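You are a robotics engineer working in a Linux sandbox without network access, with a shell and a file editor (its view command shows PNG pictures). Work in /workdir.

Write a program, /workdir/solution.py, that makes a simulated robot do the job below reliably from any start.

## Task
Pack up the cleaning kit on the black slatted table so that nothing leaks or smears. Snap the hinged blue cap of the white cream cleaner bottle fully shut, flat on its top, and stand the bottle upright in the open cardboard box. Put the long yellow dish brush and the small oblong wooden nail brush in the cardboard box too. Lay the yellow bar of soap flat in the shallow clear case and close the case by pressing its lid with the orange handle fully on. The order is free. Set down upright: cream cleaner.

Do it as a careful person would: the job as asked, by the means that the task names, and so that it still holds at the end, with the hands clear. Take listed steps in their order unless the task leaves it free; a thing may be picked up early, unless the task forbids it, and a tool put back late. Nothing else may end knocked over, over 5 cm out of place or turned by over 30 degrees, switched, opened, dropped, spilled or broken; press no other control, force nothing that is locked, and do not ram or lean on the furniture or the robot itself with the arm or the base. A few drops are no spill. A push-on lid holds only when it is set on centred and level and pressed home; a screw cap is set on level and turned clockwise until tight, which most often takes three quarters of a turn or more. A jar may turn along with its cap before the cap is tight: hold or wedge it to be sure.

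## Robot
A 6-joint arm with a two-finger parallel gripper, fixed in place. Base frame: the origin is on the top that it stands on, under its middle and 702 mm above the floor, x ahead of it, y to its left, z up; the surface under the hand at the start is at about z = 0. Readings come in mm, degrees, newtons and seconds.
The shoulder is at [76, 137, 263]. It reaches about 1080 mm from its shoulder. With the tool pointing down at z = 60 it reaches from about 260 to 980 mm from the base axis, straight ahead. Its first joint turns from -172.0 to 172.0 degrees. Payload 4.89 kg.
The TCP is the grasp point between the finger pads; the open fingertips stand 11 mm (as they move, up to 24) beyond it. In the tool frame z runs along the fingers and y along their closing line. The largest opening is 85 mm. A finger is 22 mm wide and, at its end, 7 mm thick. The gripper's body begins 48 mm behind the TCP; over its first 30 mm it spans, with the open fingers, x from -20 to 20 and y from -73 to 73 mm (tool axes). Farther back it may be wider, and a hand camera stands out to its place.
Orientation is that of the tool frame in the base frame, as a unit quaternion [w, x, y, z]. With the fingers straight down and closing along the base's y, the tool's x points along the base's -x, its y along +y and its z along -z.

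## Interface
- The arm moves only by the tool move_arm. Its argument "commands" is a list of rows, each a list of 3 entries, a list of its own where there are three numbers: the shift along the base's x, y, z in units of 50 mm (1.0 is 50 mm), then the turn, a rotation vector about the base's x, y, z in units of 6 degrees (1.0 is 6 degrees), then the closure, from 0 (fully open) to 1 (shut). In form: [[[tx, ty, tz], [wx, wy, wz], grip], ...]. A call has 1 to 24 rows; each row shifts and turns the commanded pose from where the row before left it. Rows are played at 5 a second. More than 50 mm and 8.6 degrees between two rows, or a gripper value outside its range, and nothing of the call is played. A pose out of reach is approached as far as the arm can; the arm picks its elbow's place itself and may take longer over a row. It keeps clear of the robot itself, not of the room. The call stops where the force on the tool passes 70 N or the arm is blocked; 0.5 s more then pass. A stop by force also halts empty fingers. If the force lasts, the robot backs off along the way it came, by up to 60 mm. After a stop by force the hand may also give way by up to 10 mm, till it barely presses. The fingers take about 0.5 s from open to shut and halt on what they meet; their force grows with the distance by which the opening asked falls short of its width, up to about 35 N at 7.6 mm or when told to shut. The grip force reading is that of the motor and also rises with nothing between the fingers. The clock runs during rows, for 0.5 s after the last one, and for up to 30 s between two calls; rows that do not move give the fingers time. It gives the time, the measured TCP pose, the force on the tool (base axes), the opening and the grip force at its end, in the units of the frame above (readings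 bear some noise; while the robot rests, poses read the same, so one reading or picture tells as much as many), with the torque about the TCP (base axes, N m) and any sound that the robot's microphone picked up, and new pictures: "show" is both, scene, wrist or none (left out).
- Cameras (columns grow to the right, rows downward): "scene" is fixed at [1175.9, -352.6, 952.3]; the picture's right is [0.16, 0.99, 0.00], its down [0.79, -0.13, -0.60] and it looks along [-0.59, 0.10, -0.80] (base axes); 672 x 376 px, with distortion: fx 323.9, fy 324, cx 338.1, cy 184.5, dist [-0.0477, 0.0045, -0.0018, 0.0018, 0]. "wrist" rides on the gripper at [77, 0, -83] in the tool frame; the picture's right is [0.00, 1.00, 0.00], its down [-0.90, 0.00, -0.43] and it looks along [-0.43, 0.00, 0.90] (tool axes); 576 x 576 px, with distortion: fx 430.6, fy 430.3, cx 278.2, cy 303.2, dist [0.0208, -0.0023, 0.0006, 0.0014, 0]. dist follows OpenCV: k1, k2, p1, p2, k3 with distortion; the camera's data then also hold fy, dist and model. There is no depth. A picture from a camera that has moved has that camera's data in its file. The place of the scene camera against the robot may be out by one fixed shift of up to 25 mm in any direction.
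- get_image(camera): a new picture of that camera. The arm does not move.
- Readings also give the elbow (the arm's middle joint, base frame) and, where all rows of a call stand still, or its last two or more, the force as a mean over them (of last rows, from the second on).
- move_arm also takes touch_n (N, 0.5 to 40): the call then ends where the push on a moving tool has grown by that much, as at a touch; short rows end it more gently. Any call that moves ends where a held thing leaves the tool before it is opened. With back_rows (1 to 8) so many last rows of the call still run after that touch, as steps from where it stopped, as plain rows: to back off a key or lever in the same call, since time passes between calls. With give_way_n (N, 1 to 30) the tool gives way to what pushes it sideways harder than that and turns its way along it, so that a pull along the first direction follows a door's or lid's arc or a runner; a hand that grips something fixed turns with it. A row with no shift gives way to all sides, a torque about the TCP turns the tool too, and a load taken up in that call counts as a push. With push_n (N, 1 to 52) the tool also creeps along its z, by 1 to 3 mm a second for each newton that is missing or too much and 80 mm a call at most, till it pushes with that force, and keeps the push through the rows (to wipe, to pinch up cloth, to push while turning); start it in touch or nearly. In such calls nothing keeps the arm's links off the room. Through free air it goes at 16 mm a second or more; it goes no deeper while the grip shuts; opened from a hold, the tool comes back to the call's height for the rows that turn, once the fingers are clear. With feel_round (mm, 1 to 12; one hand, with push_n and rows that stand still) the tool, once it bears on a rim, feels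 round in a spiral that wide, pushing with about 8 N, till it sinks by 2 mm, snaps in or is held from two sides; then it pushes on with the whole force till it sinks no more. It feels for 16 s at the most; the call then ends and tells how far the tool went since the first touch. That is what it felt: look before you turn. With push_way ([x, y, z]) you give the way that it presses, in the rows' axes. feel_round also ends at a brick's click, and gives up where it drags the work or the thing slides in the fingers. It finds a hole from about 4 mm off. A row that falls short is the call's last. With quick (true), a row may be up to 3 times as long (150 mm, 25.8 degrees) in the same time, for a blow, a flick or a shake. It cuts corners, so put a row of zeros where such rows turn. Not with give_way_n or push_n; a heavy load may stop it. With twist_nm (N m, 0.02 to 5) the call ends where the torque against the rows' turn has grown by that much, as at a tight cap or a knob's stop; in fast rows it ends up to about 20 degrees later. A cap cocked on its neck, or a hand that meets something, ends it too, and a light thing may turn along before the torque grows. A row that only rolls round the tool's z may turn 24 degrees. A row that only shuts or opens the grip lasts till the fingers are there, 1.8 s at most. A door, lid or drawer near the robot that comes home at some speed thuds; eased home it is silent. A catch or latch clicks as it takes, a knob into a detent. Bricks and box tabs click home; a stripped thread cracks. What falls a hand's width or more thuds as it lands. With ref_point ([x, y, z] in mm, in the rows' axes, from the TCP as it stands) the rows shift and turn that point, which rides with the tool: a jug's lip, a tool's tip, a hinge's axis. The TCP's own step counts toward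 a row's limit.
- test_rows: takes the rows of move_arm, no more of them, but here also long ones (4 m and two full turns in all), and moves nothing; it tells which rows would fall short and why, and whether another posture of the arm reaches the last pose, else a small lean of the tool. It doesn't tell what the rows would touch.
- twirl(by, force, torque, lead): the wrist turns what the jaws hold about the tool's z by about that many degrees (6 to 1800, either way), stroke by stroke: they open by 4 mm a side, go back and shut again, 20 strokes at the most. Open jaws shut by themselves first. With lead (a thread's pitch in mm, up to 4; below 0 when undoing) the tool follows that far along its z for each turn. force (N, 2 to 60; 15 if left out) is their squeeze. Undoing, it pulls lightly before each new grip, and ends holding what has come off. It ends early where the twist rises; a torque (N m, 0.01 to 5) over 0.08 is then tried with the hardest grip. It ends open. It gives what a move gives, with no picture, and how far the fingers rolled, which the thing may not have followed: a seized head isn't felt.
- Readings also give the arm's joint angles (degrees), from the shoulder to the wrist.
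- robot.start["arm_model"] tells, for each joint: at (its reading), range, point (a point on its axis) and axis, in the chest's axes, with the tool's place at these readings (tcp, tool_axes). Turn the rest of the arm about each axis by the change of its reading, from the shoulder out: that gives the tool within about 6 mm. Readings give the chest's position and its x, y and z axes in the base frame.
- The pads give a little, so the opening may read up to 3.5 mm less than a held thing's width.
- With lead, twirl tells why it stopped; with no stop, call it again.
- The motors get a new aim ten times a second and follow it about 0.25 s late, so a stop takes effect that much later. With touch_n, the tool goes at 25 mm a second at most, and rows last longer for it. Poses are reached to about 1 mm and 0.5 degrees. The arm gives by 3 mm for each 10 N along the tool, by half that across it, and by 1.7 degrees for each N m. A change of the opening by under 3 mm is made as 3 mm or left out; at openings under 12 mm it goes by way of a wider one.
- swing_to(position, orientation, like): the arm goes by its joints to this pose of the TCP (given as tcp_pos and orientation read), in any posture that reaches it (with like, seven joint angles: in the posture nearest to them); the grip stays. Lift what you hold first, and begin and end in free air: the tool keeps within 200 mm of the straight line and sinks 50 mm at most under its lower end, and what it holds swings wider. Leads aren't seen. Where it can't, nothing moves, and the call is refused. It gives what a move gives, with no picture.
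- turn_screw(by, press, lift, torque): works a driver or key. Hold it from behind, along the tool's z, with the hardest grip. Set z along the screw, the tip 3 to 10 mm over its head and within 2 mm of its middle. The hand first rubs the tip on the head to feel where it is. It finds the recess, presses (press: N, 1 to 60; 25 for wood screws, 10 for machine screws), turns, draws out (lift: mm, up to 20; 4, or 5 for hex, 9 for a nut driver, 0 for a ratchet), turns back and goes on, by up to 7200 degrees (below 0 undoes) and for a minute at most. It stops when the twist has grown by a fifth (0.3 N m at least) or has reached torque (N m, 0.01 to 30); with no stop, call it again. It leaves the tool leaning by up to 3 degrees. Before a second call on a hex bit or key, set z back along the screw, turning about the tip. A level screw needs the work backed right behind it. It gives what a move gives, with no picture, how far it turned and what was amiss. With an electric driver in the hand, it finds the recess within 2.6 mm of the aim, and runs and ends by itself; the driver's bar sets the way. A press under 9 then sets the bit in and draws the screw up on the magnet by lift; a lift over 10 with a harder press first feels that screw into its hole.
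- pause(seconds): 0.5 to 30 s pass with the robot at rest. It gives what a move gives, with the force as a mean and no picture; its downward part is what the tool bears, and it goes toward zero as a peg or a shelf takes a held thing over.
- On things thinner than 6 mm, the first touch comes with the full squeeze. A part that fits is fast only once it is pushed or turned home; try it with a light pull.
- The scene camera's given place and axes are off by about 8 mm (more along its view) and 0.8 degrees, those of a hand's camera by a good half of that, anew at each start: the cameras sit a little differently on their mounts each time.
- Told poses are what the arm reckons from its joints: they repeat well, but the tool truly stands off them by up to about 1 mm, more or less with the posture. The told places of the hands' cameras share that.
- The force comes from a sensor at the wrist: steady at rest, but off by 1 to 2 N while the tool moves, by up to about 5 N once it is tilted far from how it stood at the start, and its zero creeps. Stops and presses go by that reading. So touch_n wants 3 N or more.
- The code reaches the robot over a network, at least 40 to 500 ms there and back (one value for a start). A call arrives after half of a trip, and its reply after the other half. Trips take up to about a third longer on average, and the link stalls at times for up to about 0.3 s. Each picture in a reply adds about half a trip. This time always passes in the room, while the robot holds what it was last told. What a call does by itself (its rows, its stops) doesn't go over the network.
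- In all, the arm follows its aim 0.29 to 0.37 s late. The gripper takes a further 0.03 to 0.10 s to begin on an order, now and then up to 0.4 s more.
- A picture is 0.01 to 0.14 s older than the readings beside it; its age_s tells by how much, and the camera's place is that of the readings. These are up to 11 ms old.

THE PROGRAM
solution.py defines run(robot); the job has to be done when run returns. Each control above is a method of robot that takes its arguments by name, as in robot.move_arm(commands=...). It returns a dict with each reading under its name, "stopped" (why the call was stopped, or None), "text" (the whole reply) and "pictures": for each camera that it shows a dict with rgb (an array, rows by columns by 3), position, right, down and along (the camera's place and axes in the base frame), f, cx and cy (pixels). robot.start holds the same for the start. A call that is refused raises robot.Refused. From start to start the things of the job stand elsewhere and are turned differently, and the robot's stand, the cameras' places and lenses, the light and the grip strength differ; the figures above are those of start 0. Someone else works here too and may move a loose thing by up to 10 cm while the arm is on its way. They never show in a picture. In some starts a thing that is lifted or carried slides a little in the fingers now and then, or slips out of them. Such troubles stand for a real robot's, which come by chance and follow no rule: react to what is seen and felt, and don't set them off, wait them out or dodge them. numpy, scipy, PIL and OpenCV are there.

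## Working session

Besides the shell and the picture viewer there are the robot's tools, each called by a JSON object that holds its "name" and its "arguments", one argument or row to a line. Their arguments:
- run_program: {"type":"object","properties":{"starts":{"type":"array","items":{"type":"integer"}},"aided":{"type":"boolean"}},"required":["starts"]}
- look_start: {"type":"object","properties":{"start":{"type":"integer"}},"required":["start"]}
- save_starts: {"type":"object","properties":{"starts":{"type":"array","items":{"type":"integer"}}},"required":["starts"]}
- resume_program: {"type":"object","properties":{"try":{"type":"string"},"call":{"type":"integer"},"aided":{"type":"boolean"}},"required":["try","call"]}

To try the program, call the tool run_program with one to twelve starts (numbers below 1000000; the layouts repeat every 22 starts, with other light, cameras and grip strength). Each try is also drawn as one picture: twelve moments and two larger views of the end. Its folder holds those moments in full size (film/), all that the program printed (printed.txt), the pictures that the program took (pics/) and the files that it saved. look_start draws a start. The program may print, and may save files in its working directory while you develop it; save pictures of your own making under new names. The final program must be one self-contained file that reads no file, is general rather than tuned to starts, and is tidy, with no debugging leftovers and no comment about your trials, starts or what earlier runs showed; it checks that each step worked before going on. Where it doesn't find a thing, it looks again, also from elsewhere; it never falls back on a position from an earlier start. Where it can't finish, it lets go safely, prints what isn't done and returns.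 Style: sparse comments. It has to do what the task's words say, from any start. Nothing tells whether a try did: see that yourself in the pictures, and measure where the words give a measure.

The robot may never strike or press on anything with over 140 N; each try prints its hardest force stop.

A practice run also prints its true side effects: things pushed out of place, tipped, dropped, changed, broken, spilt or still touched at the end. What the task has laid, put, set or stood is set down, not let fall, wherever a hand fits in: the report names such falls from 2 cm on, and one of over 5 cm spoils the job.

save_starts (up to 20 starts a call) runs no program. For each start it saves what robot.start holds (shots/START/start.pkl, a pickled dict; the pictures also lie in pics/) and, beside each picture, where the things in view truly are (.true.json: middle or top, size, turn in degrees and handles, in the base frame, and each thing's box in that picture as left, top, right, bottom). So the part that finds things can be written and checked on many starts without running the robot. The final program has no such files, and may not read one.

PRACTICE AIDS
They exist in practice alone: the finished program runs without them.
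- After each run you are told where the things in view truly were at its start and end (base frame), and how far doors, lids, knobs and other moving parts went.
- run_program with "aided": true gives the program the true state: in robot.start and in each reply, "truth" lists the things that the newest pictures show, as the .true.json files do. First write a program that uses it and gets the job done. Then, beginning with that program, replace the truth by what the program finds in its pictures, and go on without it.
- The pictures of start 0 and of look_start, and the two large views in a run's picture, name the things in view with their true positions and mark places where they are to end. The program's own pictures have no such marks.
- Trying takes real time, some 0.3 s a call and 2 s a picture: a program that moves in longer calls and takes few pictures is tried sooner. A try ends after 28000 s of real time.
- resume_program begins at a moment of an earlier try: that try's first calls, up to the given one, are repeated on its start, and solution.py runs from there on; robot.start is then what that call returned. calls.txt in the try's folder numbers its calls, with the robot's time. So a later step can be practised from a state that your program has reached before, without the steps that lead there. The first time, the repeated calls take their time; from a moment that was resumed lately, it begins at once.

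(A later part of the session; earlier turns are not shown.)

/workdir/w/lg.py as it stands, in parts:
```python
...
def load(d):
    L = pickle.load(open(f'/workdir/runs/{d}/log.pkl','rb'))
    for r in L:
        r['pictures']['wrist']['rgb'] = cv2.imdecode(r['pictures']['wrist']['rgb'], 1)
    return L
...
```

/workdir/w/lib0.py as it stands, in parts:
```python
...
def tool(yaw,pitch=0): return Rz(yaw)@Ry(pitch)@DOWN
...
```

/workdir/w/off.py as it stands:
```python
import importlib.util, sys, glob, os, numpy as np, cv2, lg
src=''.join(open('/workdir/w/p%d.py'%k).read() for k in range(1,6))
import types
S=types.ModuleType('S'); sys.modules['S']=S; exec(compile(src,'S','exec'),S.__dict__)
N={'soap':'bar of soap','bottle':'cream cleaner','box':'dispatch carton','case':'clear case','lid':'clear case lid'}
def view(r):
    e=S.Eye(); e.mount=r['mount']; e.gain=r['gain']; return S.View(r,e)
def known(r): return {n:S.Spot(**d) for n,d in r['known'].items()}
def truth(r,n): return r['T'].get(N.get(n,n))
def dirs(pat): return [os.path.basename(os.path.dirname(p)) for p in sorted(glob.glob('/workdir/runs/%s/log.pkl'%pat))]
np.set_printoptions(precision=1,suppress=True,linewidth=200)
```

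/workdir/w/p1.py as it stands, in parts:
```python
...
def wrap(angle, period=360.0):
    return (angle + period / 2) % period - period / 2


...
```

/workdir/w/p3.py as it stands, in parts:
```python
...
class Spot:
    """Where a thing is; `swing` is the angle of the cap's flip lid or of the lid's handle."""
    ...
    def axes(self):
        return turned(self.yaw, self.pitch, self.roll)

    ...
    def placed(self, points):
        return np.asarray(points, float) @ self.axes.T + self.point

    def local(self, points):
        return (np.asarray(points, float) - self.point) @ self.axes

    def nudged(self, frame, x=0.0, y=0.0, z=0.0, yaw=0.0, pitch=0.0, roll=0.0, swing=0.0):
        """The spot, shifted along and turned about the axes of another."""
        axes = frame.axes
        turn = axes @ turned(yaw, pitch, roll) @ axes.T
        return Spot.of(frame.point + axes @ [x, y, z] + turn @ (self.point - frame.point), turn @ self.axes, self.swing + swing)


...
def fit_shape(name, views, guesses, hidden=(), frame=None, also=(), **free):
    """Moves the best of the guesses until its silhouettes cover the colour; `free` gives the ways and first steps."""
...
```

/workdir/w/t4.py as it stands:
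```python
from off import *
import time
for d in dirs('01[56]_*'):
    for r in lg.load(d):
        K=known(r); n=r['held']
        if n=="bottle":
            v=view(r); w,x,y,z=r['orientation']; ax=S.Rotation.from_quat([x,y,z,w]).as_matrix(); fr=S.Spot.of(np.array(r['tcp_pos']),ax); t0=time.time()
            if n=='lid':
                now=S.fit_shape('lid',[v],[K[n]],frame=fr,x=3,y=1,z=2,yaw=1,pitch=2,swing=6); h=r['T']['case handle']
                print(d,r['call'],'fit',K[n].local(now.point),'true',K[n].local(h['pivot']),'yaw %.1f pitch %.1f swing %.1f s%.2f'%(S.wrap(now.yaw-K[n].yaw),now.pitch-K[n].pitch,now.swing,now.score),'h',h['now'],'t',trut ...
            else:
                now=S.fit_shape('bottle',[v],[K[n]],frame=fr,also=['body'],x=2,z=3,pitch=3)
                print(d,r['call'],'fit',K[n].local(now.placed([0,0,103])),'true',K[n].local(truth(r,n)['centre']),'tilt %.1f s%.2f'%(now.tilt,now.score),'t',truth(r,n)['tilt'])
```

```bash
cd /workdir/w; sed -i "s/S.Spot(\*\*d) for/S.Spot(**{k:v for k,v in d.items() if k!='width'}) for/" off.py; sed -i "s/if n==\"bottle\"/if n in ('lid','bottle')/" t4.py; python t4.py | sort -k3,3 -s | cut -c5-
```

```text
start0 108 fit [  0.2  -3.3 136.1] true [ -0.8   0.4 103. ] tilt 9.1 s0.93 t 1
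start0 110 fit [  0.2  -1.5 135.1] true [ -0.2   0.6 103.3] tilt 10.1 s0.96 t 0
start0 151 fit [-0.2 -0.1 -0.1] true [0.1 0.3 0.1] yaw 0.0 pitch 0.9 swing -4.9 s0.96 h 0.0 t 4 0.1s
start0 153 fit [-0.2  0.1 -0.9] true [0.2 0.1 0.3] yaw 0.1 pitch 0.9 swing -2.5 s0.97 h 0.1 t 0 0.1s
start0 158 fit [-0.3 -0.4 -1.1] true [-0.5 -0.2 -0.1] yaw 0.0 pitch 0.9 swing -2.6 s0.96 h 0.2 t 0 0.1s
start1 105 fit [ 1.7 -0.  99.4] true [  1.1  -0.4 103. ] tilt 2.0 s0.98 t 0
start1 108 fit [ 3.7  0.  99.7] true [  1.6   0.1 103.4] tilt 1.1 s0.98 t 0
start1 151 fit [-0.1  0.1 -0.3] true [-0.1 -0.3 -0. ] yaw -0.0 pitch 0.3 swing -3.9 s0.97 h -0.0 t 4 0.1s
start1 153 fit [ 0.4  0.4 -1.3] true [ 0.5 -0.4 -2.4] yaw 0.1 pitch -0.7 swing -2.9 s0.97 h 3.0 t 3 0.1s
start1 158 fit [ 0.4  0.4 -1.3] true [ 0.6 -0.4 -2.4] yaw 0.4 pitch -0.0 swing -2.9 s0.97 h 3.2 t 2 0.1s
start2 165 fit [ 2.3 -0.  96.5] true [ -0.7  -0.1 103. ] tilt 1.3 s0.99 t 0
start2 167 fit [ 1.6 -0.  97.2] true [ -0.5  -0.5 103. ] tilt 1.2 s0.87 t 0
start2 171 fit [ 2.2 -0.  96.8] true [ -0.4  -0.2 103. ] tilt 1.5 s1.00 t 0
start2 191 fit [ 2.6  0.  95.9] true [ -0.9  -0.3 102.5] tilt 1.2 s0.99 t 0
start3 110 fit [ 1.   0.  97.6] true [ -0.7   0.7 103. ] tilt 1.6 s0.99 t 0
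start3 112 fit [ 1.   0.  97.7] true [ -0.7   1.2 103.7] tilt 2.0 s0.99 t 0
start3 168 fit [ 0.6 -0.5 -1.6] true [0.4 1.  0.1] yaw -0.8 pitch -0.8 swing -5.9 s0.97 h 0.0 t 4 0.1s
start3 170 fit [ 0.8  0.3 -3.5] true [-0.1 -0.3 -5. ] yaw 0.4 pitch -1.7 swing -3.9 s0.97 h 7.2 t 5 0.1s
start3 172 fit [ 0.7  0.8 -2.8] true [ 0.  -0.4 -5.3] yaw 0.2 pitch -3.1 swing -0.5 s0.96 h 7.3 t 5 0.1s
start4 186 fit [ 1.5 -0.  96.3] true [  0.   -0.4 103. ] tilt 2.3 s0.99 t 0
start4 188 fit [ 3.2 -0.  97.7] true [  0.2  -0.5 102.7] tilt 0.7 s0.93 t 0
start4 228 fit [ 0.1  0.  -0.7] true [0.4 0.5 0. ] yaw -0.2 pitch 0.3 swing -5.6 s0.98 h 0.0 t 4 0.1s
start4 244 fit [-0.  -0.5 -1.3] true [ 0.6 -2.  -0. ] yaw 0.7 pitch -0.9 swing 8.4 s0.96 h 19.7 t 4 0.1s
start4 246 fit [ 0.1  0.5 -1.1] true [ 1.5 -4.3 -3.8] yaw 2.8 pitch -2.2 swing 15.6 s0.95 h 25.8 t 4 0.1s
start4 251 fit [ 0.4  0.2 -2.8] true [ 1.6 -4.6 -3.2] yaw 2.0 pitch -3.5 swing 11.4 s0.91 h 25.9 t 4 0.1s
start5 272 fit [ 2.9  0.  96.9] true [  0.    0.8 103. ] tilt 1.9 s0.99 t 0
start5 289 fit [ 2.5  0.  97. ] true [ -0.4   1.3 103. ] tilt 2.0 s0.99 t 0
start5 291 fit [ 2.6  0.  96.9] true [  0.    0.7 102. ] tilt 1.6 s0.99 t 0
start5 329 fit [ 0.2 -0.6 -0.8] true [-0.6  0.5  0.1] yaw -0.2 pitch 0.3 swing -6.4 s0.97 h 0.0 t 4 0.1s
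start5 331 fit [-0.3  0.  -1. ] true [-0.7 -0.5 -0.6] yaw 0.0 pitch 0.2 swing -3.4 s0.96 h 0.1 t 1 0.1s
start5 336 fit [ 0.2  0.1 -0.1] true [-0.3 -0.3  0.3] yaw -0.0 pitch -0.2 swing -5.1 s0.97 h 0.2 t 0 0.1s
start6 93 fit [ 2.1 -0.  98.4] true [ -0.1  -0.1 103. ] tilt 1.6 s0.98 t 0
start6 95 fit [ 1.8 -0.  98.5] true [  0.2  -0.4 102.6] tilt 1.5 s0.99 t 0
start6 137 fit [-0.4  0.1 -1.3] true [ 0.  -0.6 -0. ] yaw 0.0 pitch 0.9 swing -3.9 s0.98 h -0.0 t 4 0.1s
start6 139 fit [-0.4  0.1 -1.2] true [-0.2 -0.2 -0.3] yaw 0.2 pitch 0.7 swing -6.7 s0.98 h 0.1 t 0 0.1s
start6 144 fit [-0.5  0.1 -1.1] true [-0.4 -0.9  0.1] yaw 0.2 pitch 0.7 swing -3.0 s0.97 h 0.2 t 0 0.1s
start7 99 fit [ 2.8  0.  95. ] true [  0.4   0.8 103. ] tilt 1.7 s0.99 t 0
start7 116 fit [ 2.6  0.  95.6] true [  0.2   1.5 103. ] tilt 1.8 s0.99 t 0
start7 118 fit [ 2.3  0.  96.1] true [  0.2   0.7 103. ] tilt 1.8 s0.99 t 0
start7 158 fit [ 0.2  0.5 -0. ] true [0.3 0.7 0.1] yaw -0.1 pitch 0.4 swing -1.8 s0.97 h 0.0 t 4 0.1s
start7 160 fit [ 0.2  0.3 -0.9] true [0.6 1.3 0.2] yaw 0.0 pitch 0.8 swing -5.2 s0.98 h 0.1 t 1 0.1s
start7 162 fit [0.5 0.8 0. ] true [1.4 1.1 0. ] yaw 0.1 pitch -0.1 swing -1.0 s0.97 h 0.2 t 0 0.1s
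start8 183 fit [ 2.3 -0.  99. ] true [  0.6  -0.3 103. ] tilt 1.4 s0.99 t 0
start8 185 fit [ 9.1 -0.  98.7] true [  0.9   0.2 103. ] tilt 2.6 s0.98 t 1
start8 226 fit [ 1.1 -0.4 -2.7] true [1.6 0.4 0. ] yaw 0.2 pitch 2.1 swing -4.2 s0.94 h -0.0 t 4 0.1s
start8 228 fit [ 1.2 -0.3 -1.2] true [ 1.5 -0.3 -0. ] yaw -0.2 pitch -0.2 swing -1.2 s0.96 h 0.1 t 0 0.1s
start8 233 fit [ 1.2 -0.3 -2.6] true [ 1.6 -0.  -3.4] yaw 0.6 pitch -0.2 swing -0.0 s0.96 h 4.8 t 4 0.1s
```

```bash
cd /workdir/w; cat > t4.py <<'E'
from off import *
import time
for d in dirs('01[56]_*'):
    for r in lg.load(d):
        K=known(r); n=r['held']
        if n=='lid':
            v=view(r); w,x,y,z=r['orientation']; ax=S.Rotation.from_quat([x,y,z,w]).as_matrix(); tool=S.Spot.of(np.array(r['tcp_pos']),ax); t0=time.time()
            s=K[n]; bar=s.placed([0,-S.BAR,0]); fr=S.Spot.of(bar,s.axes)
            off=tool.local(bar)[1]; dy=S.wrap(tool.yaw-s.yaw,180)
            s=s.nudged(fr,yaw=dy)
            g=[s.nudged(fr,roll=-a) for a in (0,15,30,45)]
            now=S.fit_shape('lid',[v],g,frame=fr,x=3,y=1,z=2,pitch=2,roll=6); h=r['T']['case handle']
            shift=tool.axes[:,1]*tool.local(now.placed([0,-S.BAR,0]))[1]
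            print(d[4:],r['call'],'fit',K[n].local(now.point),K[n].local(now.point-shift),'true',K[n].local(h['pivot']),'pitch %.1f roll %.1f s%.2f'%(now.pitch-K[n].pitch,now.roll-K[n].roll,now.score),'h',h['now'],'t',truth(r,n)['tilt'],'off %.1f dy %.1f'%(off,dy))
E
python t4.py
```

```text
start0 151 fit [-0.3 -0.1  2.5] [-0.3  0.1  2.5] true [0.1 0.3 0.1] pitch -0.7 roll 5.0 s0.95 h 0.0 t 4 off -0.2 dy 0.1
start0 153 fit [-0.1 -0.1  3.3] [-0.1 -0.   3.3] true [0.2 0.1 0.3] pitch -1.6 roll 6.8 s0.97 h 0.1 t 0 off -0.2 dy 0.1
start0 158 fit [-0.4 -0.5  2. ] [-0.4  0.1  2. ] true [-0.5 -0.2 -0.1] pitch -0.8 roll 3.7 s0.96 h 0.2 t 0 off -0.2 dy 0.1
start1 151 fit [-0.   0.3  1.6] [-0.   0.4  1.6] true [-0.1 -0.3 -0. ] pitch -0.2 roll 5.5 s0.97 h -0.0 t 4 off -0.5 dy 0.3
start1 153 fit [0.2 0.6 1.7] [0.2 0.5 1.7] true [ 0.5 -0.4 -2.4] pitch -2.3 roll 1.3 s0.97 h 3.0 t 3 off -0.5 dy 0.3
start1 158 fit [0.2 0.2 3.2] [0.2 0.4 3.2] true [ 0.6 -0.4 -2.4] pitch -2.8 roll 5.6 s0.97 h 3.2 t 2 off -0.5 dy 0.3
start3 168 fit [ 0.6  0.1 -4.6] [ 0.6  0.2 -4.6] true [0.4 1.  0.1] pitch 2.4 roll 5.1 s0.97 h 0.0 t 4 off -0.4 dy -0.1
start3 170 fit [ 0.4  0.  -1.6] [ 0.4  0.3 -1.6] true [-0.1 -0.3 -5. ] pitch -4.4 roll -3.7 s0.96 h 7.2 t 5 off -0.4 dy -0.1
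start3 172 fit [ 0.7  0.4 -2.4] [ 0.7  0.3 -2.4] true [ 0.  -0.4 -5.3] pitch -3.7 roll -3.8 s0.96 h 7.3 t 5 off -0.4 dy -0.1
start4 228 fit [0.1 0.  2.7] [0.1 0.4 2.7] true [0.4 0.5 0. ] pitch -1.3 roll 7.3 s0.97 h 0.0 t 4 off -0.6 dy -0.0
start4 244 fit [-0.2 -2.4 -3.9] [-0.2 -2.  -3.9] true [ 0.6 -2.  -0. ] pitch 2.0 roll -21.0 s0.96 h 19.7 t 4 off 0.3 dy 0.0
start4 246 fit [  0.3  -3.7 -10.3] [  0.3  -3.4 -10.3] true [ 1.5 -4.3 -3.8] pitch 2.8 roll -28.3 s0.97 h 25.8 t 4 off 0.3 dy 0.0
start4 251 fit [ 0.4 -4.  -9.5] [ 0.4 -3.6 -9.5] true [ 1.6 -4.6 -3.2] pitch 2.8 roll -29.1 s0.97 h 25.9 t 4 off 0.3 dy 0.0
start5 329 fit [ 0.  -0.3  3.2] [0.  0.3 3.2] true [-0.6  0.5  0.1] pitch -1.6 roll 6.9 s0.97 h 0.0 t 4 off -0.5 dy 0.1
start5 331 fit [-0.3 -0.2  3.2] [-0.3  0.3  3.2] true [-0.7 -0.5 -0.6] pitch -1.8 roll 7.2 s0.96 h 0.1 t 1 off -0.5 dy 0.1
start5 336 fit [0.3 0.  2.1] [0.3 0.3 2.1] true [-0.3 -0.3  0.3] pitch -0.8 roll 7.9 s0.97 h 0.2 t 0 off -0.5 dy 0.1
start6 137 fit [-0.3 -0.1  1.9] [-0.3  0.2  1.9] true [ 0.  -0.6 -0. ] pitch -0.7 roll 3.7 s0.97 h -0.0 t 4 off -0.3 dy 0.1
start6 139 fit [-0.4 -0.2  2.2] [-0.4  0.2  2.2] true [-0.2 -0.2 -0.3] pitch -1.5 roll 4.5 s0.97 h 0.1 t 0 off -0.3 dy 0.1
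start6 144 fit [-0.5 -0.2  1.7] [-0.5  0.2  1.7] true [-0.4 -0.9  0.1] pitch -0.7 roll 2.8 s0.97 h 0.2 t 0 off -0.3 dy 0.1
start7 158 fit [0.3 0.6 1.6] [0.3 0.6 1.6] true [0.3 0.7 0.1] pitch -0.5 roll 4.9 s0.97 h 0.0 t 4 off -0.7 dy 0.1
start7 160 fit [0.  0.3 2.7] [0.  0.5 2.7] true [0.6 1.3 0.2] pitch -1.6 roll 6.1 s0.98 h 0.1 t 1 off -0.7 dy 0.1
start7 162 fit [0.6 0.6 1.3] [0.6 0.5 1.3] true [1.4 1.1 0. ] pitch -0.5 roll 7.0 s0.98 h 0.2 t 0 off -0.7 dy 0.1
start8 226 fit [ 0.9 -0.4  2.8] [0.9 0.2 2.8] true [1.6 0.4 0. ] pitch -1.6 roll 6.1 s0.94 h -0.0 t 4 off -0.4 dy 0.4
start8 228 fit [ 1.3 -0.1  1.8] [1.3 0.3 1.8] true [ 1.5 -0.3 -0. ] pitch -1.2 roll 5.5 s0.97 h 0.1 t 0 off -0.4 dy 0.4
start8 233 fit [ 0.7 -0.6  4.2] [0.7 0.2 4.2] true [ 1.6 -0.  -3.4] pitch -4.8 roll 6.5 s0.96 h 4.8 t 4 off -0.4 dy 0.4
```

```bash
cd /workdir/w; ls -la; wc -l p*.py dev.py; cat mk.sh; cat p1.py
```

```text
total 18380
drwxr-xr-x 3 agent agent    4096 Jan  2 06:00 .
drwxr-xr-x 7 agent agent    4096 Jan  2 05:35 ..
-rw-r--r-- 1 agent agent  874192 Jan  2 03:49 a.png
-rw-r--r-- 1 agent agent 1171601 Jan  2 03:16 b.png
-rw-r--r-- 1 agent agent 1733567 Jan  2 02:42 c.png
-rw-r--r-- 1 agent agent     864 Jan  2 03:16 cam.py
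-rw-r--r-- 1 agent agent    3022 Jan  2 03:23 collect.py
-rw-r--r-- 1 agent agent     320 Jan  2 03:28 data.py
-rw-r--r-- 1 agent agent    3647 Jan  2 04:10 dev.py
-rw-r--r-- 1 agent agent     898 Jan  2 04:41 lg.py
-rw-r--r-- 1 agent agent    2649 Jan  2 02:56 lib0.py
-rw-r--r-- 1 agent agent 4707713 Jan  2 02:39 m0.png
-rw-r--r-- 1 agent agent 4525159 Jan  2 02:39 m12.png
-rwxr-xr-x 1 agent agent     228 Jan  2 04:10 mk.sh
-rw-r--r-- 1 agent agent     453 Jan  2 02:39 mont.py
-rw-r--r-- 1 agent agent    1388 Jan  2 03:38 mounts.pkl
-rw-r--r-- 1 agent agent 4184006 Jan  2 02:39 mw0.png
-rw-r--r-- 1 agent agent    2658 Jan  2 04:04 o0.txt
-rw-r--r-- 1 agent agent    3178 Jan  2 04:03 o1.txt
-rw-r--r-- 1 agent agent     761 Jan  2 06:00 off.py
drwxr-xr-x 2 agent agent    4096 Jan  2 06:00 old
-rw-r--r-- 1 agent agent   12934 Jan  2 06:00 p1.py
-rw-r--r-- 1 agent agent    8555 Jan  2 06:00 p2.py
-rw-r--r-- 1 agent agent   17745 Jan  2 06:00 p3.py
-rw-r--r-- 1 agent agent    7370 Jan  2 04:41 p4.py
-rw-r--r-- 1 agent agent   13795 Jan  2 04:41 p5.py
-rw-r--r-- 1 agent agent 1399816 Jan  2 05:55 sheet.png
-rw-r--r-- 1 agent agent     389 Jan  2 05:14 t1.py
-rw-r--r-- 1 agent agent     782 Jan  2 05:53 t2.py
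-rw-r--r-- 1 agent agent     991 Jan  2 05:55 t3.py
-rw-r--r-- 1 agent agent     963 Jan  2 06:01 t4.py
-rw-r--r-- 1 agent agent    2744 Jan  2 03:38 t_cal.py
-rw-r--r-- 1 agent agent     842 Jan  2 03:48 t_case.py
-rw-r--r-- 1 agent agent     662 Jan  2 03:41 t_case0.py
-rw-r--r-- 1 agent agent    1344 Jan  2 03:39 t_col.py
-rw-r--r-- 1 agent agent    1869 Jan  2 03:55 t_fit.py
-rw-r--r-- 1 agent agent     448 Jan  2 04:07 t_p11.py
-rw-r--r-- 1 agent agent    2001 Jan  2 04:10 t_plan.py
-rw-r--r-- 1 agent agent    1189 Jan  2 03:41 t_shape.py
-rw-r--r-- 1 agent agent     423 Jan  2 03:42 t_shape2.py
-rw-r--r-- 1 agent agent     548 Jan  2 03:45 t_v2.py
-rw-r--r-- 1 agent agent    1173 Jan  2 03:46 t_v3.py
-rw-r--r-- 1 agent agent     650 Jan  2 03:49 t_v4.py
-rw-r--r-- 1 agent agent    2150 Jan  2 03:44 t_vis.py
-rw-r--r-- 1 agent agent     867 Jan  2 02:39 tab.py
  293 p1.py
  162 p2.py
  333 p3.py
  154 p4.py
  299 p5.py
   60 dev.py
 1301 total
#!/bin/bash
cd /workdir/w; cat p1.py p2.py p3.py p4.py p5.py $1 > ../solution.py; python -m pyflakes ../solution.py 2>/dev/null | head; python -c "import ast;ast.parse(open('/workdir/solution.py').read())"; wc -l ../solution.py
"""Packs up the cleaning kit with the wrist camera, touch and sound.

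Lengths are in mm, angles in degrees, forces in N, all in the base frame.
A pose is [x, y, z, yaw, pitch, roll]; with all angles 0 the fingers point down.
"""
import itertools
import math
from dataclasses import dataclass, replace

import cv2
import numpy as np
from scipy import ndimage
from scipy.optimize import least_squares, minimize
from scipy.spatial.transform import Rotation

UP = np.array([0.0, 0.0, 1.0])
DOWN = np.diag([-1.0, 1.0, -1.0])
SHOULDER = np.array([60.0, 0.0, 263.0])
UPPER_ARM, FOREARM, SIDE_STEP, WRIST_LINK, HAND = 425.0, 392.0, 134.0, 100.0, 242.0
CAMERA_AT = np.array([77.0, 0.0, -83.0])
CAMERA_TILT = 25.5


class Setback(Exception):
    """A step did not work out and may be tried again."""


# ---------------------------------------------------------------- geometry

def heading(yaw):
    return np.array([math.cos(math.radians(yaw)), math.sin(math.radians(yaw)), 0.0])


def bearing(v):
    return math.degrees(math.atan2(v[1], v[0]))


def wrap(angle, period=360.0):
    return (angle + period / 2) % period - period / 2


def apart(a, b):
    return math.hypot(a[0] - b[0], a[1] - b[1])


def turned(yaw, pitch=0.0, roll=0.0):
    (a, b, _), (c, d, _), (e, f, _) = heading(yaw), heading(pitch), heading(roll)
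    return np.array([[a * c, a * d * f - b * e, a * d * e + b * f], [b * c, b * d * f + a * e, b * d * e - a * f], [-d, c * f, c * e]])


def tool_axes(poses):
    return Rotation.from_euler("ZYX", np.asarray(poses, float)[..., 3:], degrees=True).as_matrix() @ DOWN


def unwound(poses):
    """The poses, each with its yaw on the turn of the last joint that is in range."""
    arm = posture(poses)
    poses[:, 3] += 360 * np.round((arm["first"] - arm["last"] - poses[:, 3]) / 360)
    return poses


def make_pose(point, yaw, pitch=0.0, roll=0.0):
    return unwound(np.array([[*point, yaw, pitch, roll]], float))[0]


def poses_from(points, axes):
    return unwound(np.column_stack([points, Rotation.from_matrix(axes @ DOWN).as_euler("ZYX", degrees=True)]))


def shifted(pose, by):
    return pose + np.array([*by, 0, 0, 0], float)


def at_height(pose, z):
    return shifted(pose, [0, 0, z - pose[2]])


def posture(poses):
    """Elbow-up inverse kinematics; slack is how far the poses lie inside the arm's reach."""
    axes = tool_axes(poses)
    z = axes[:, :, 2]
    wrist = poses[:, :3] - HAND * z
    out = wrist - SHOULDER
    radius = np.maximum(np.hypot(out[:, 0], out[:, 1]), SIDE_STEP)
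    first = np.arctan2(out[:, 1], out[:, 0]) - np.arcsin(SIDE_STEP / radius)
    ahead = np.stack([np.cos(first), np.sin(first), 0 * first], 1)
    left = np.cross(UP, ahead)
    link = np.cross(left, z)
    swing = np.linalg.norm(link, axis=1)
    link /= np.maximum(swing, 1e-6)[:, None]
    knuckle = wrist + WRIST_LINK * link
    s, h = ((knuckle - SHOULDER) * ahead).sum(1), knuckle[:, 2] - SHOULDER[2]
    span = np.hypot(s, h)
    rise = np.arctan2(h, s) + np.arccos(np.clip(
        (span ** 2 + UPPER_ARM ** 2 - FOREARM ** 2) / (2 * span * UPPER_ARM + 1e-6), -1, 1))
    elbow = SHOULDER + UPPER_ARM * (ahead * np.cos(rise)[:, None] + UP * np.sin(rise)[:, None])
    x = axes[:, :, 0]
    last = np.degrees(np.arctan2((np.cross(link, x) * z).sum(1), (link * x).sum(1)))
    slack = np.min([UPPER_ARM + FOREARM - 6 - span, s - 125, 3 * (169 - abs(last)), 300 * (swing - 0.3)], 0)
    return dict(axes=axes, wrist=wrist, knuckle=knuckle, fore=knuckle - SIDE_STEP * left, elbow=elbow,
                first=np.degrees(first), last=last, slack=slack)


def between(a, b, shares):
    """Poses from a to b; long ways go round the base."""
    shares = np.asarray(shares, float)
    poses = a + (b - a) * shares[:, None]
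    if apart(a, b) > 150:
        ra, rb = apart(a, SHOULDER), apart(b, SHOULDER)
        ta, tb = bearing(a[:3] - SHOULDER), bearing(b[:3] - SHOULDER)
        r, t = ra + (rb - ra) * shares, np.radians(ta + (tb - ta) * shares)
        poses[:, 0], poses[:, 1] = SHOULDER[0] + r * np.cos(t), SHOULDER[1] + r * np.sin(t)
    return poses


def sampled(waypoints, step=20.0):
    parts = [np.array(waypoints[:1])]
    for a, b in zip(waypoints, waypoints[1:]):
        n = 1 + int(max(np.linalg.norm(b[:3] - a[:3]), 2.5 * np.abs(b[3:] - a[3:]).max()) / step)
        parts.append(between(a, b, np.arange(1, n + 1) / n))
    return np.concatenate(parts)


def fingertip(opening):
    """How far the fingertips stand beyond the TCP."""
    return float(np.interp(opening, [0, 17, 38, 60, 85], [24.1, 24.4, 22.7, 19.0, 11.0]))


def hand_balls(opening):
    """Balls [x, y, z, radius] in the tool frame that cover the gripper and its camera."""
    half, tip = opening / 2, fingertip(opening)
    balls = [[0, 0, z, 39] for z in range(-240, -90, 30)]
    balls += [[0, 0, -70, 24], [80, 0, -92, 22], [80, 0, -114, 22], [50, 0, -120, 16], [-42, 0, -85, 22]]
    for side in (-1, 1):
        balls += [[x, side * (half + 3), tip - back, 5] for x in (-7, 7) for back in (5, 15, 27)]
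        balls += [[0, side * y, z, 19] for y, z in ((half + 12, tip - 48), (half / 2 + 34, tip - 68), (46 + half / 6, -72))]
    return np.array(balls, float)


def block(centre, yaw, size, bottom, top):
    """An upright obstacle: [x, y, z, yaw, half length, half width, half height]."""
    return [centre[0], centre[1], (bottom + top) / 2, yaw, size[0] / 2, size[1] / 2, (top - bottom) / 2]


STAND = [block((10, -35), 0, (276, 352), 62, 102), block((-90, -168), 0, (56, 56), 100, 1400),
         block((60, 0), 0, (150, 150), 0, 330)]


def gaps(points, radii, blocks, far=100.0):
    """Least distance, up to `far`, from the balls (poses x balls x 3) to each block, for each pose."""
    least = np.full((len(points), len(blocks) + 1), far)
    points = points.astype(np.float32)
    low, high = points.min(0) - radii[:, None] - far, points.max(0) + radii[:, None] + far
    for k, (x, y, z, yaw, *half) in enumerate(blocks):
        c, s, _ = heading(yaw)
        extent = np.array([abs(c) * half[0] + abs(s) * half[1], abs(s) * half[0] + abs(c) * half[1], half[2]])
        near = ((low < [x, y, z] + extent) & (high > [x, y, z] - extent)).all(1)
        if near.any():
            dx, dy, dz = (points[:, near, i] - np.float32(v) for i, v in enumerate((x, y, z)))
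            a, b, h = abs(c * dx + s * dy) - half[0], abs(c * dy - s * dx) - half[1], abs(dz) - half[2]
            distance = np.sqrt(np.maximum(a, 0) ** 2 + np.maximum(b, 0) ** 2 + np.maximum(h, 0) ** 2)
            distance += np.minimum(np.maximum(np.maximum(a, b), h), 0)
            least[:, k] = np.minimum((distance - radii[near]).min(1), far)
    return least


def clearances(poses, balls, blocks, far=100.0):
    """For each pose, the room between each block and the arm with its tool-frame balls; last, the reach to spare."""
    poses = np.atleast_2d(poses)
    arm = posture(poses)
    links = [arm[a] + (arm[b] - arm[a]) * t
             for a, b, n in (("wrist", "knuckle", 3), ("knuckle", "fore", 4), ("fore", "elbow", 9))
             for t in np.arange(1, n + 1) / n]
    points = np.concatenate([poses[:, None, :3] + balls[:, :3] @ arm["axes"].transpose(0, 2, 1), np.stack(links, 1)], 1)
    room = gaps(points, np.concatenate([balls[:, 3], np.full(len(links), 43.0)]), blocks, far)
    room[:, -1] = np.where(arm["slack"] < 0, arm["slack"] - 50, far)
    return room


def drawn_in(pose):
    """The pose, moved along the line to the base just as far as the arm's reach asks."""
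    out = heading(bearing(pose[:3] - SHOULDER)) * (1 if apart(pose, SHOULDER) > 550 else -1)
    tries = np.array([shifted(pose, -out * d) for d in range(0, 400, 10)])
    return tries[np.argmax(posture(tries)["slack"] > 3)]


def route(start, goal, balls, blocks, lowest):
    """The lowest way up, across and down that keeps clear, most so of tall things, and its least room."""
    margins = [80 if 150 < b[2] + b[6] < 300 else 25 for b in blocks] + [0]
    need = np.minimum(margins, clearances(np.array([start, goal]), balls, blocks).min(0) - 2)
    best = None
    for height, inward in itertools.product(range(0, 400, 20), (0, 60)):
        ends = [at_height(p, max(p[2], lowest + height)) for p in (start, goal)]
        ends = [drawn_in(shifted(p, -inward * (apart(p, SHOULDER) > 600) * heading(bearing(p[:3] - SHOULDER)))) for p in ends]
        way = [p for p, o in zip(ends, (start, goal)) if np.abs(p - o).max() > 0.1] + [goal]
        room = clearances(sampled([start] + way), balls, blocks).min(0)
        lack = np.maximum(need - room, 0).sum() + 5 * np.maximum(np.minimum(need, 12) - room, 0).sum()
        if best is None or lack < best[0] - 3:
            best = lack, way, (room - np.minimum(need, 0)).min()
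        if lack < 1:
            break
    return best[1:]


# ---------------------------------------------------------------- motion

class Arm:
    def __init__(self, robot):
        self.robot = robot
        self.closure = 0.0
        self.sounds = ""
        self.read(robot.start)

    def read(self, reply):
        self.reply = reply
        w, x, y, z = reply["orientation"]
        self.axes = Rotation.from_quat([x, y, z, w]).as_matrix()
        self.pose = poses_from([reply["tcp_pos"]], self.axes[None])[0]
        self.point = self.pose[:3]
        self.opening = reply["opening"]
        self.stopped = reply["stopped"]
        self.sounds += "".join(line for line in reply["text"].split("\n") if line.startswith("heard"))

    def play(self, steps, **options):
        """Plays steps [shift in mm, turn in degrees] until one of them is stopped."""
        rows = [[[float(v) / 50 for v in s[:3]], [float(v) / 6 for v in s[3:]], self.closure] for s in steps]
        show = options.pop("show", None)
        while rows:
            now, rows = rows[:24], rows[24:]
            if show and not rows:
                options["show"] = show
            self.read(self.robot.move_arm(commands=now, **options))
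            if self.stopped:
                return False
        return True

    def steps(self, waypoints, speed, ease):
        poses = [self.pose]
        for goal in waypoints:
            start = poses[-1]
            line = between(start, goal, np.linspace(0, 1, 9))
            length = 8 * np.linalg.norm(np.diff(line[:, :3], axis=0), axis=1).max()
            n = max(1, math.ceil(max(length, 5.8 * np.abs(goal[3:] - start[3:]).sum()) / speed))
            pace = [0.3, 0.7] + [1.0] * (n - 2) + [0.7, 0.3] if ease and n > 1 else [1.0] * n
            poses += list(between(start, goal, np.cumsum(pace) / sum(pace)))
        poses = np.array(poses)
        axes = tool_axes(poses)
        turns = Rotation.from_matrix(axes[1:] @ axes[:-1].transpose(0, 2, 1)).as_rotvec(degrees=True)
        return list(np.hstack([np.diff(poses[:, :3], axis=0), turns]))

    def move(self, *waypoints, speed=47.0, rest=0, **options):
        """Goes through the poses at up to `speed` mm a row; a stop on the way is a setback."""
        steps = self.steps(waypoints, speed, ease=speed > 10) + [np.zeros(6)] * rest
        if not self.play(steps, **options):
            raise Setback(self.stopped)

    def settle(self, pose):
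        """Takes out what is left between the pose reached and the pose wanted."""
        for _ in range(3):
            if np.linalg.norm(pose[:3] - self.point) < 0.5 and np.abs(pose[3:] - self.pose[3:]).max() < 0.25:
                break
            self.move(pose, speed=5.0, rest=1)

    def feel(self, *waypoints, force=3.0, speed=2.0):
        """Creeps through the poses and tells whether it touched something."""
        if self.play(self.steps(waypoints, speed, ease=False), touch_n=force):
            return False
        if "force" not in self.stopped:
            raise Setback(self.stopped)
        return True

    def set_opening(self, width):
        self.closure = float(np.interp(width, [0, 17.2, 25.6, 37.9, 60.1, 85.3], [1, 0.8, 0.7, 0.55, 0.3, 0]))
        self.play([np.zeros(6)] * 2)

    def force(self):
        """The mean force on the resting tool."""
        self.play([np.zeros(6)] * 3)
        return np.array(self.reply.get("mean force") or self.reply["wrist_force"], float)

    def press(self, most):
        """Pushes down from a light touch until something snaps home; tells if it was heard and how far it sank."""
        start, zero, depth, self.sounds = self.pose, self.force()[2], 0.0, ""
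        for _ in range(20):
            done = "snap" in self.sounds or "click" in self.sounds
            if not self.play([np.array([0, 0, -2.0, 0, 0, 0]), np.zeros(6)]):
                break
            depth += 2
            if done or self.reply["wrist_force"][2] - zero > most:
                break
        self.play([np.array([0, 0, min(depth, 30) / 4, 0, 0, 0])] * 4 + [np.zeros(6)])
        self.feel(shifted(start, [0, 0, -9]), speed=1.0)
        return "snap" in self.sounds or "click" in self.sounds, start[2] - self.point[2]
```

```bash
cd /workdir/w; cat p2.py
```

```text
# ---------------------------------------------------------------- camera

# hue from, hue to, least saturation, least chroma
COLOURS = dict(yellow=(40, 64, 0.3, 30), brown=(18, 42, 0.25, 7), wood=(22, 40, 0.27, 24),
               blue=(203, 245, 0.26, 16), orange=(-12, 22, 0.5, 45))


def disc(diameter):
    return cv2.getStructuringElement(cv2.MORPH_ELLIPSE, (int(diameter) | 1,) * 2)


class View:
    """A wrist picture, freed of distortion, with the camera's corrected place."""

    def __init__(self, reply, eye):
        picture = reply["pictures"]["wrist"]
        self.eye = eye
        self.told_at = np.array(picture["position"], float)
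        self.told_axes = Rotation.from_matrix(np.array([picture[k] for k in ("right", "down", "along")]).T).as_matrix()
        self.focal = np.array([picture["f"], picture.get("fy", picture["f"])], float)
        self.middle = np.array([picture["cx"], picture["cy"]], float)
        lens = np.array([[self.focal[0], 0, self.middle[0]], [0, self.focal[1], self.middle[1]], [0, 0, 1]])
        rgb = np.ascontiguousarray(picture["rgb"], np.uint8)
        maps = cv2.initUndistortRectifyMap(lens, np.array(picture.get("dist", np.zeros(5)), float), None, lens,
                                           rgb.shape[1::-1], cv2.CV_32FC1)
        self.rgb = cv2.remap(rgb, *maps, cv2.INTER_CUBIC, borderMode=cv2.BORDER_REPLICATE)
        self.free = self.beside_fingers(reply["opening"])
        self.features = None
        self.update()

    def update(self):
        self.at = self.told_at + self.told_axes @ self.eye.mount[:3]
        self.axes = self.told_axes @ Rotation.from_rotvec(self.eye.mount[3:], degrees=True).as_matrix()
        self.masks = {}

    def beside_fingers(self, opening):
        free = np.ones(self.rgb.shape[:2], np.uint8)
        half, tip, tilt = opening / 2, fingertip(opening), math.radians(CAMERA_TILT)
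        axes = np.array([[0, 1, 0], [-math.cos(tilt), 0, -math.sin(tilt)], [-math.sin(tilt), 0, math.cos(tilt)]]).T
        profile = ((half - 5, tip + 5), (half + 13, tip + 5), (half - 5, tip - 60), (half + 24, tip - 60))
        for side in (-1, 1):
            q = (np.array([[x, side * y, z] for x in (-16, 16) for y, z in profile]) - CAMERA_AT) @ axes
            pixels = q[:, :2] / q[:, 2:] * self.focal + self.middle
            cv2.fillConvexPoly(free, cv2.convexHull(pixels.astype(np.int32)), 0)
        return free

    def balanced(self, blur=0.9):
        return cv2.GaussianBlur((self.rgb * self.eye.gain).astype(np.float32), (0, 0), blur)

    def surround(self, image, width):
        """The image without the bright patches on the table that are narrower than `width`."""
        small = cv2.resize(image, None, fx=0.25, fy=0.25, interpolation=cv2.INTER_AREA)
        small = cv2.morphologyEx(small, cv2.MORPH_OPEN, disc(0.25 * width * self.focal[0] / max(self.at[2] - 40, 80)))
        return cv2.resize(small, image.shape[::-1])

    def mask(self, colour):
        if colour not in self.masks:
            hue, saturation, value = cv2.split(cv2.cvtColor(self.balanced(), cv2.COLOR_RGB2HSV))
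            if colour == "white":
                mask = (saturation < 0.2) & (value > 70) | (self.mask("blue") > 0)
            else:
                low, high, least, chroma = COLOURS[colour]
                mask = ((hue - low) % 360 < high - low) & (saturation > least) & (saturation * value > chroma)
                if colour == "yellow":
                    mask |= (self.rgb[..., :2].min(2) > 225) & (abs(hue - 60) < 25) & (saturation > 0.13)
                if colour == "wood":
                    mask &= value > 1.25 * self.surround(value, 55)
            self.masks[colour] = mask.astype(np.uint8)
        return self.masks[colour]

    def project(self, points):
        q = (np.asarray(points, float) - self.at) @ self.axes
        return q[..., :2] / np.maximum(q[..., 2:], 10.0) * self.focal + self.middle

    def sight(self, pixels):
        """Lines of sight in the camera's own axes."""
        return np.column_stack([(pixels - self.middle) / self.focal, np.ones(len(pixels))])

    def silhouette(self, parts):
        """The pixels that convex parts, each given by its corners, cover."""
        canvas = np.zeros(self.free.shape, np.uint8)
        for part in parts:
            cv2.fillConvexPoly(canvas, cv2.convexHull(np.rint(self.project(part) * 16).astype(np.int32)), 1, shift=4)
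        return canvas

    def beside(self, hidden):
        return self.free & (1 - self.silhouette(hidden))

    def sample(self, image, usable, points):
        """The image's values where a grid of points appears, and whether they are usable."""
        pixels = self.project(points).astype(np.float32)
        return (cv2.remap(np.asarray(image, np.float32), pixels, None, cv2.INTER_LINEAR),
                cv2.remap(usable, pixels, None, cv2.INTER_NEAREST) > 0)


def crossing(at_a, ray_a, at_b, ray_b):
    """By how much pairs of rays miss each other, and how far along each they come closest."""
    normal = np.cross(ray_a, ray_b)
    size = np.linalg.norm(normal, axis=1) + 1e-9
    normal, gap = normal / size[:, None], at_b - at_a
    return ((gap * normal).sum(1), (np.cross(gap, ray_b) * normal).sum(1) / size,
            (np.cross(gap, ray_a) * normal).sum(1) / size)


class Eye:
    """The wrist camera's colour balance and its error of mounting, both learnt from its own pictures."""

    def __init__(self):
        self.mount = np.zeros(6)
        self.gain = np.ones(3)
        self.views = []
        self.pairs = []

    def take(self, reply):
        self.views.append(View(reply, self))
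        return self.views[-1]

    def balance(self):
        pixels = np.concatenate([v.rgb[::4, ::4].reshape(-1, 3) for v in self.views]).astype(float)
        low, high = np.percentile(pixels.sum(1), [15, 50])
        table = pixels[(pixels.sum(1) >= low) & (pixels.sum(1) <= high)].mean(0)
        self.gain = 32 / np.maximum(table, 8)

    def match(self, a, b):
        if len(a.features[0]) < 2 or len(b.features[0]) < 2 or np.linalg.norm(a.at - b.at) < 60:
            return
        distance = np.sqrt(np.maximum(2 - 2 * a.features[1] @ b.features[1].T, 0))
        nearest, two = distance.argmin(1), np.partition(distance, 1, axis=1)
        sure = (two[:, 0] < 0.8 * two[:, 1]) & (distance.argmin(0)[nearest] == np.arange(len(nearest)))
        sight_a, sight_b = a.sight(a.features[0][sure, :2]), b.sight(b.features[0][nearest[sure], :2])
        miss, far_a, far_b = crossing(a.at, sight_a @ a.axes.T, b.at, sight_b @ b.axes.T)
        z = a.at[2] + far_a * (sight_a @ a.axes[2])
        doubt = np.hypot(0.4, np.hypot(far_a, far_b) / 860 * np.maximum(1, a.features[0][sure, 2] / 4))
        for k in np.flatnonzero((abs(miss) < 20 + 0.02 * far_a) & (np.minimum(far_a, far_b) > 80) & (abs(z + 260) < 540)):
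            self.pairs.append((a.told_at, a.told_axes, sight_a[k], b.told_at, b.told_axes, sight_b[k], doubt[k]))

    def calibrate(self):
        """Finds the mounting with which the rays to features seen twice meet."""
        sift = cv2.SIFT_create(nfeatures=1500, contrastThreshold=0.015, enable_precise_upscale=True)
        for k, view in enumerate(self.views):
            if view.features is None:
                grey = 255 * (cv2.cvtColor(view.rgb, cv2.COLOR_RGB2GRAY) / 255) ** 0.7
                spots, codes = sift.detectAndCompute(grey.astype(np.uint8), view.free)
                codes = np.sqrt(codes / np.maximum(codes.sum(1, keepdims=True), 1)) if spots else None
                view.features = np.array([[*s.pt, s.size] for s in spots]), codes
                for other in self.views[:k][:30]:
                    self.match(other, view)
        if len(self.pairs) > 40:
            at_a, axes_a, sight_a, at_b, axes_b, sight_b, doubt = map(np.array, zip(*self.pairs))

            def errors(mount, scale):
                turn = Rotation.from_rotvec(mount[3:], degrees=True).as_matrix()
                miss = crossing(at_a + axes_a @ mount[:3], np.einsum("nij,nj->ni", axes_a @ turn, sight_a),
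                                at_b + axes_b @ mount[:3], np.einsum("nij,nj->ni", axes_b @ turn, sight_b))[0] / doubt
                return np.append(np.sign(miss) * scale * np.sqrt(np.log1p((miss / scale) ** 2)),
                                 mount / [4, 4, 6, 0.4, 0.4, 0.4])

            for scale in (6, 3, 1.5, 1):
                self.mount = least_squares(errors, self.mount, x_scale=[1, 1, 1, 0.1, 0.1, 0.1], args=(scale,)).x
        for view in self.views:
            view.update()
```

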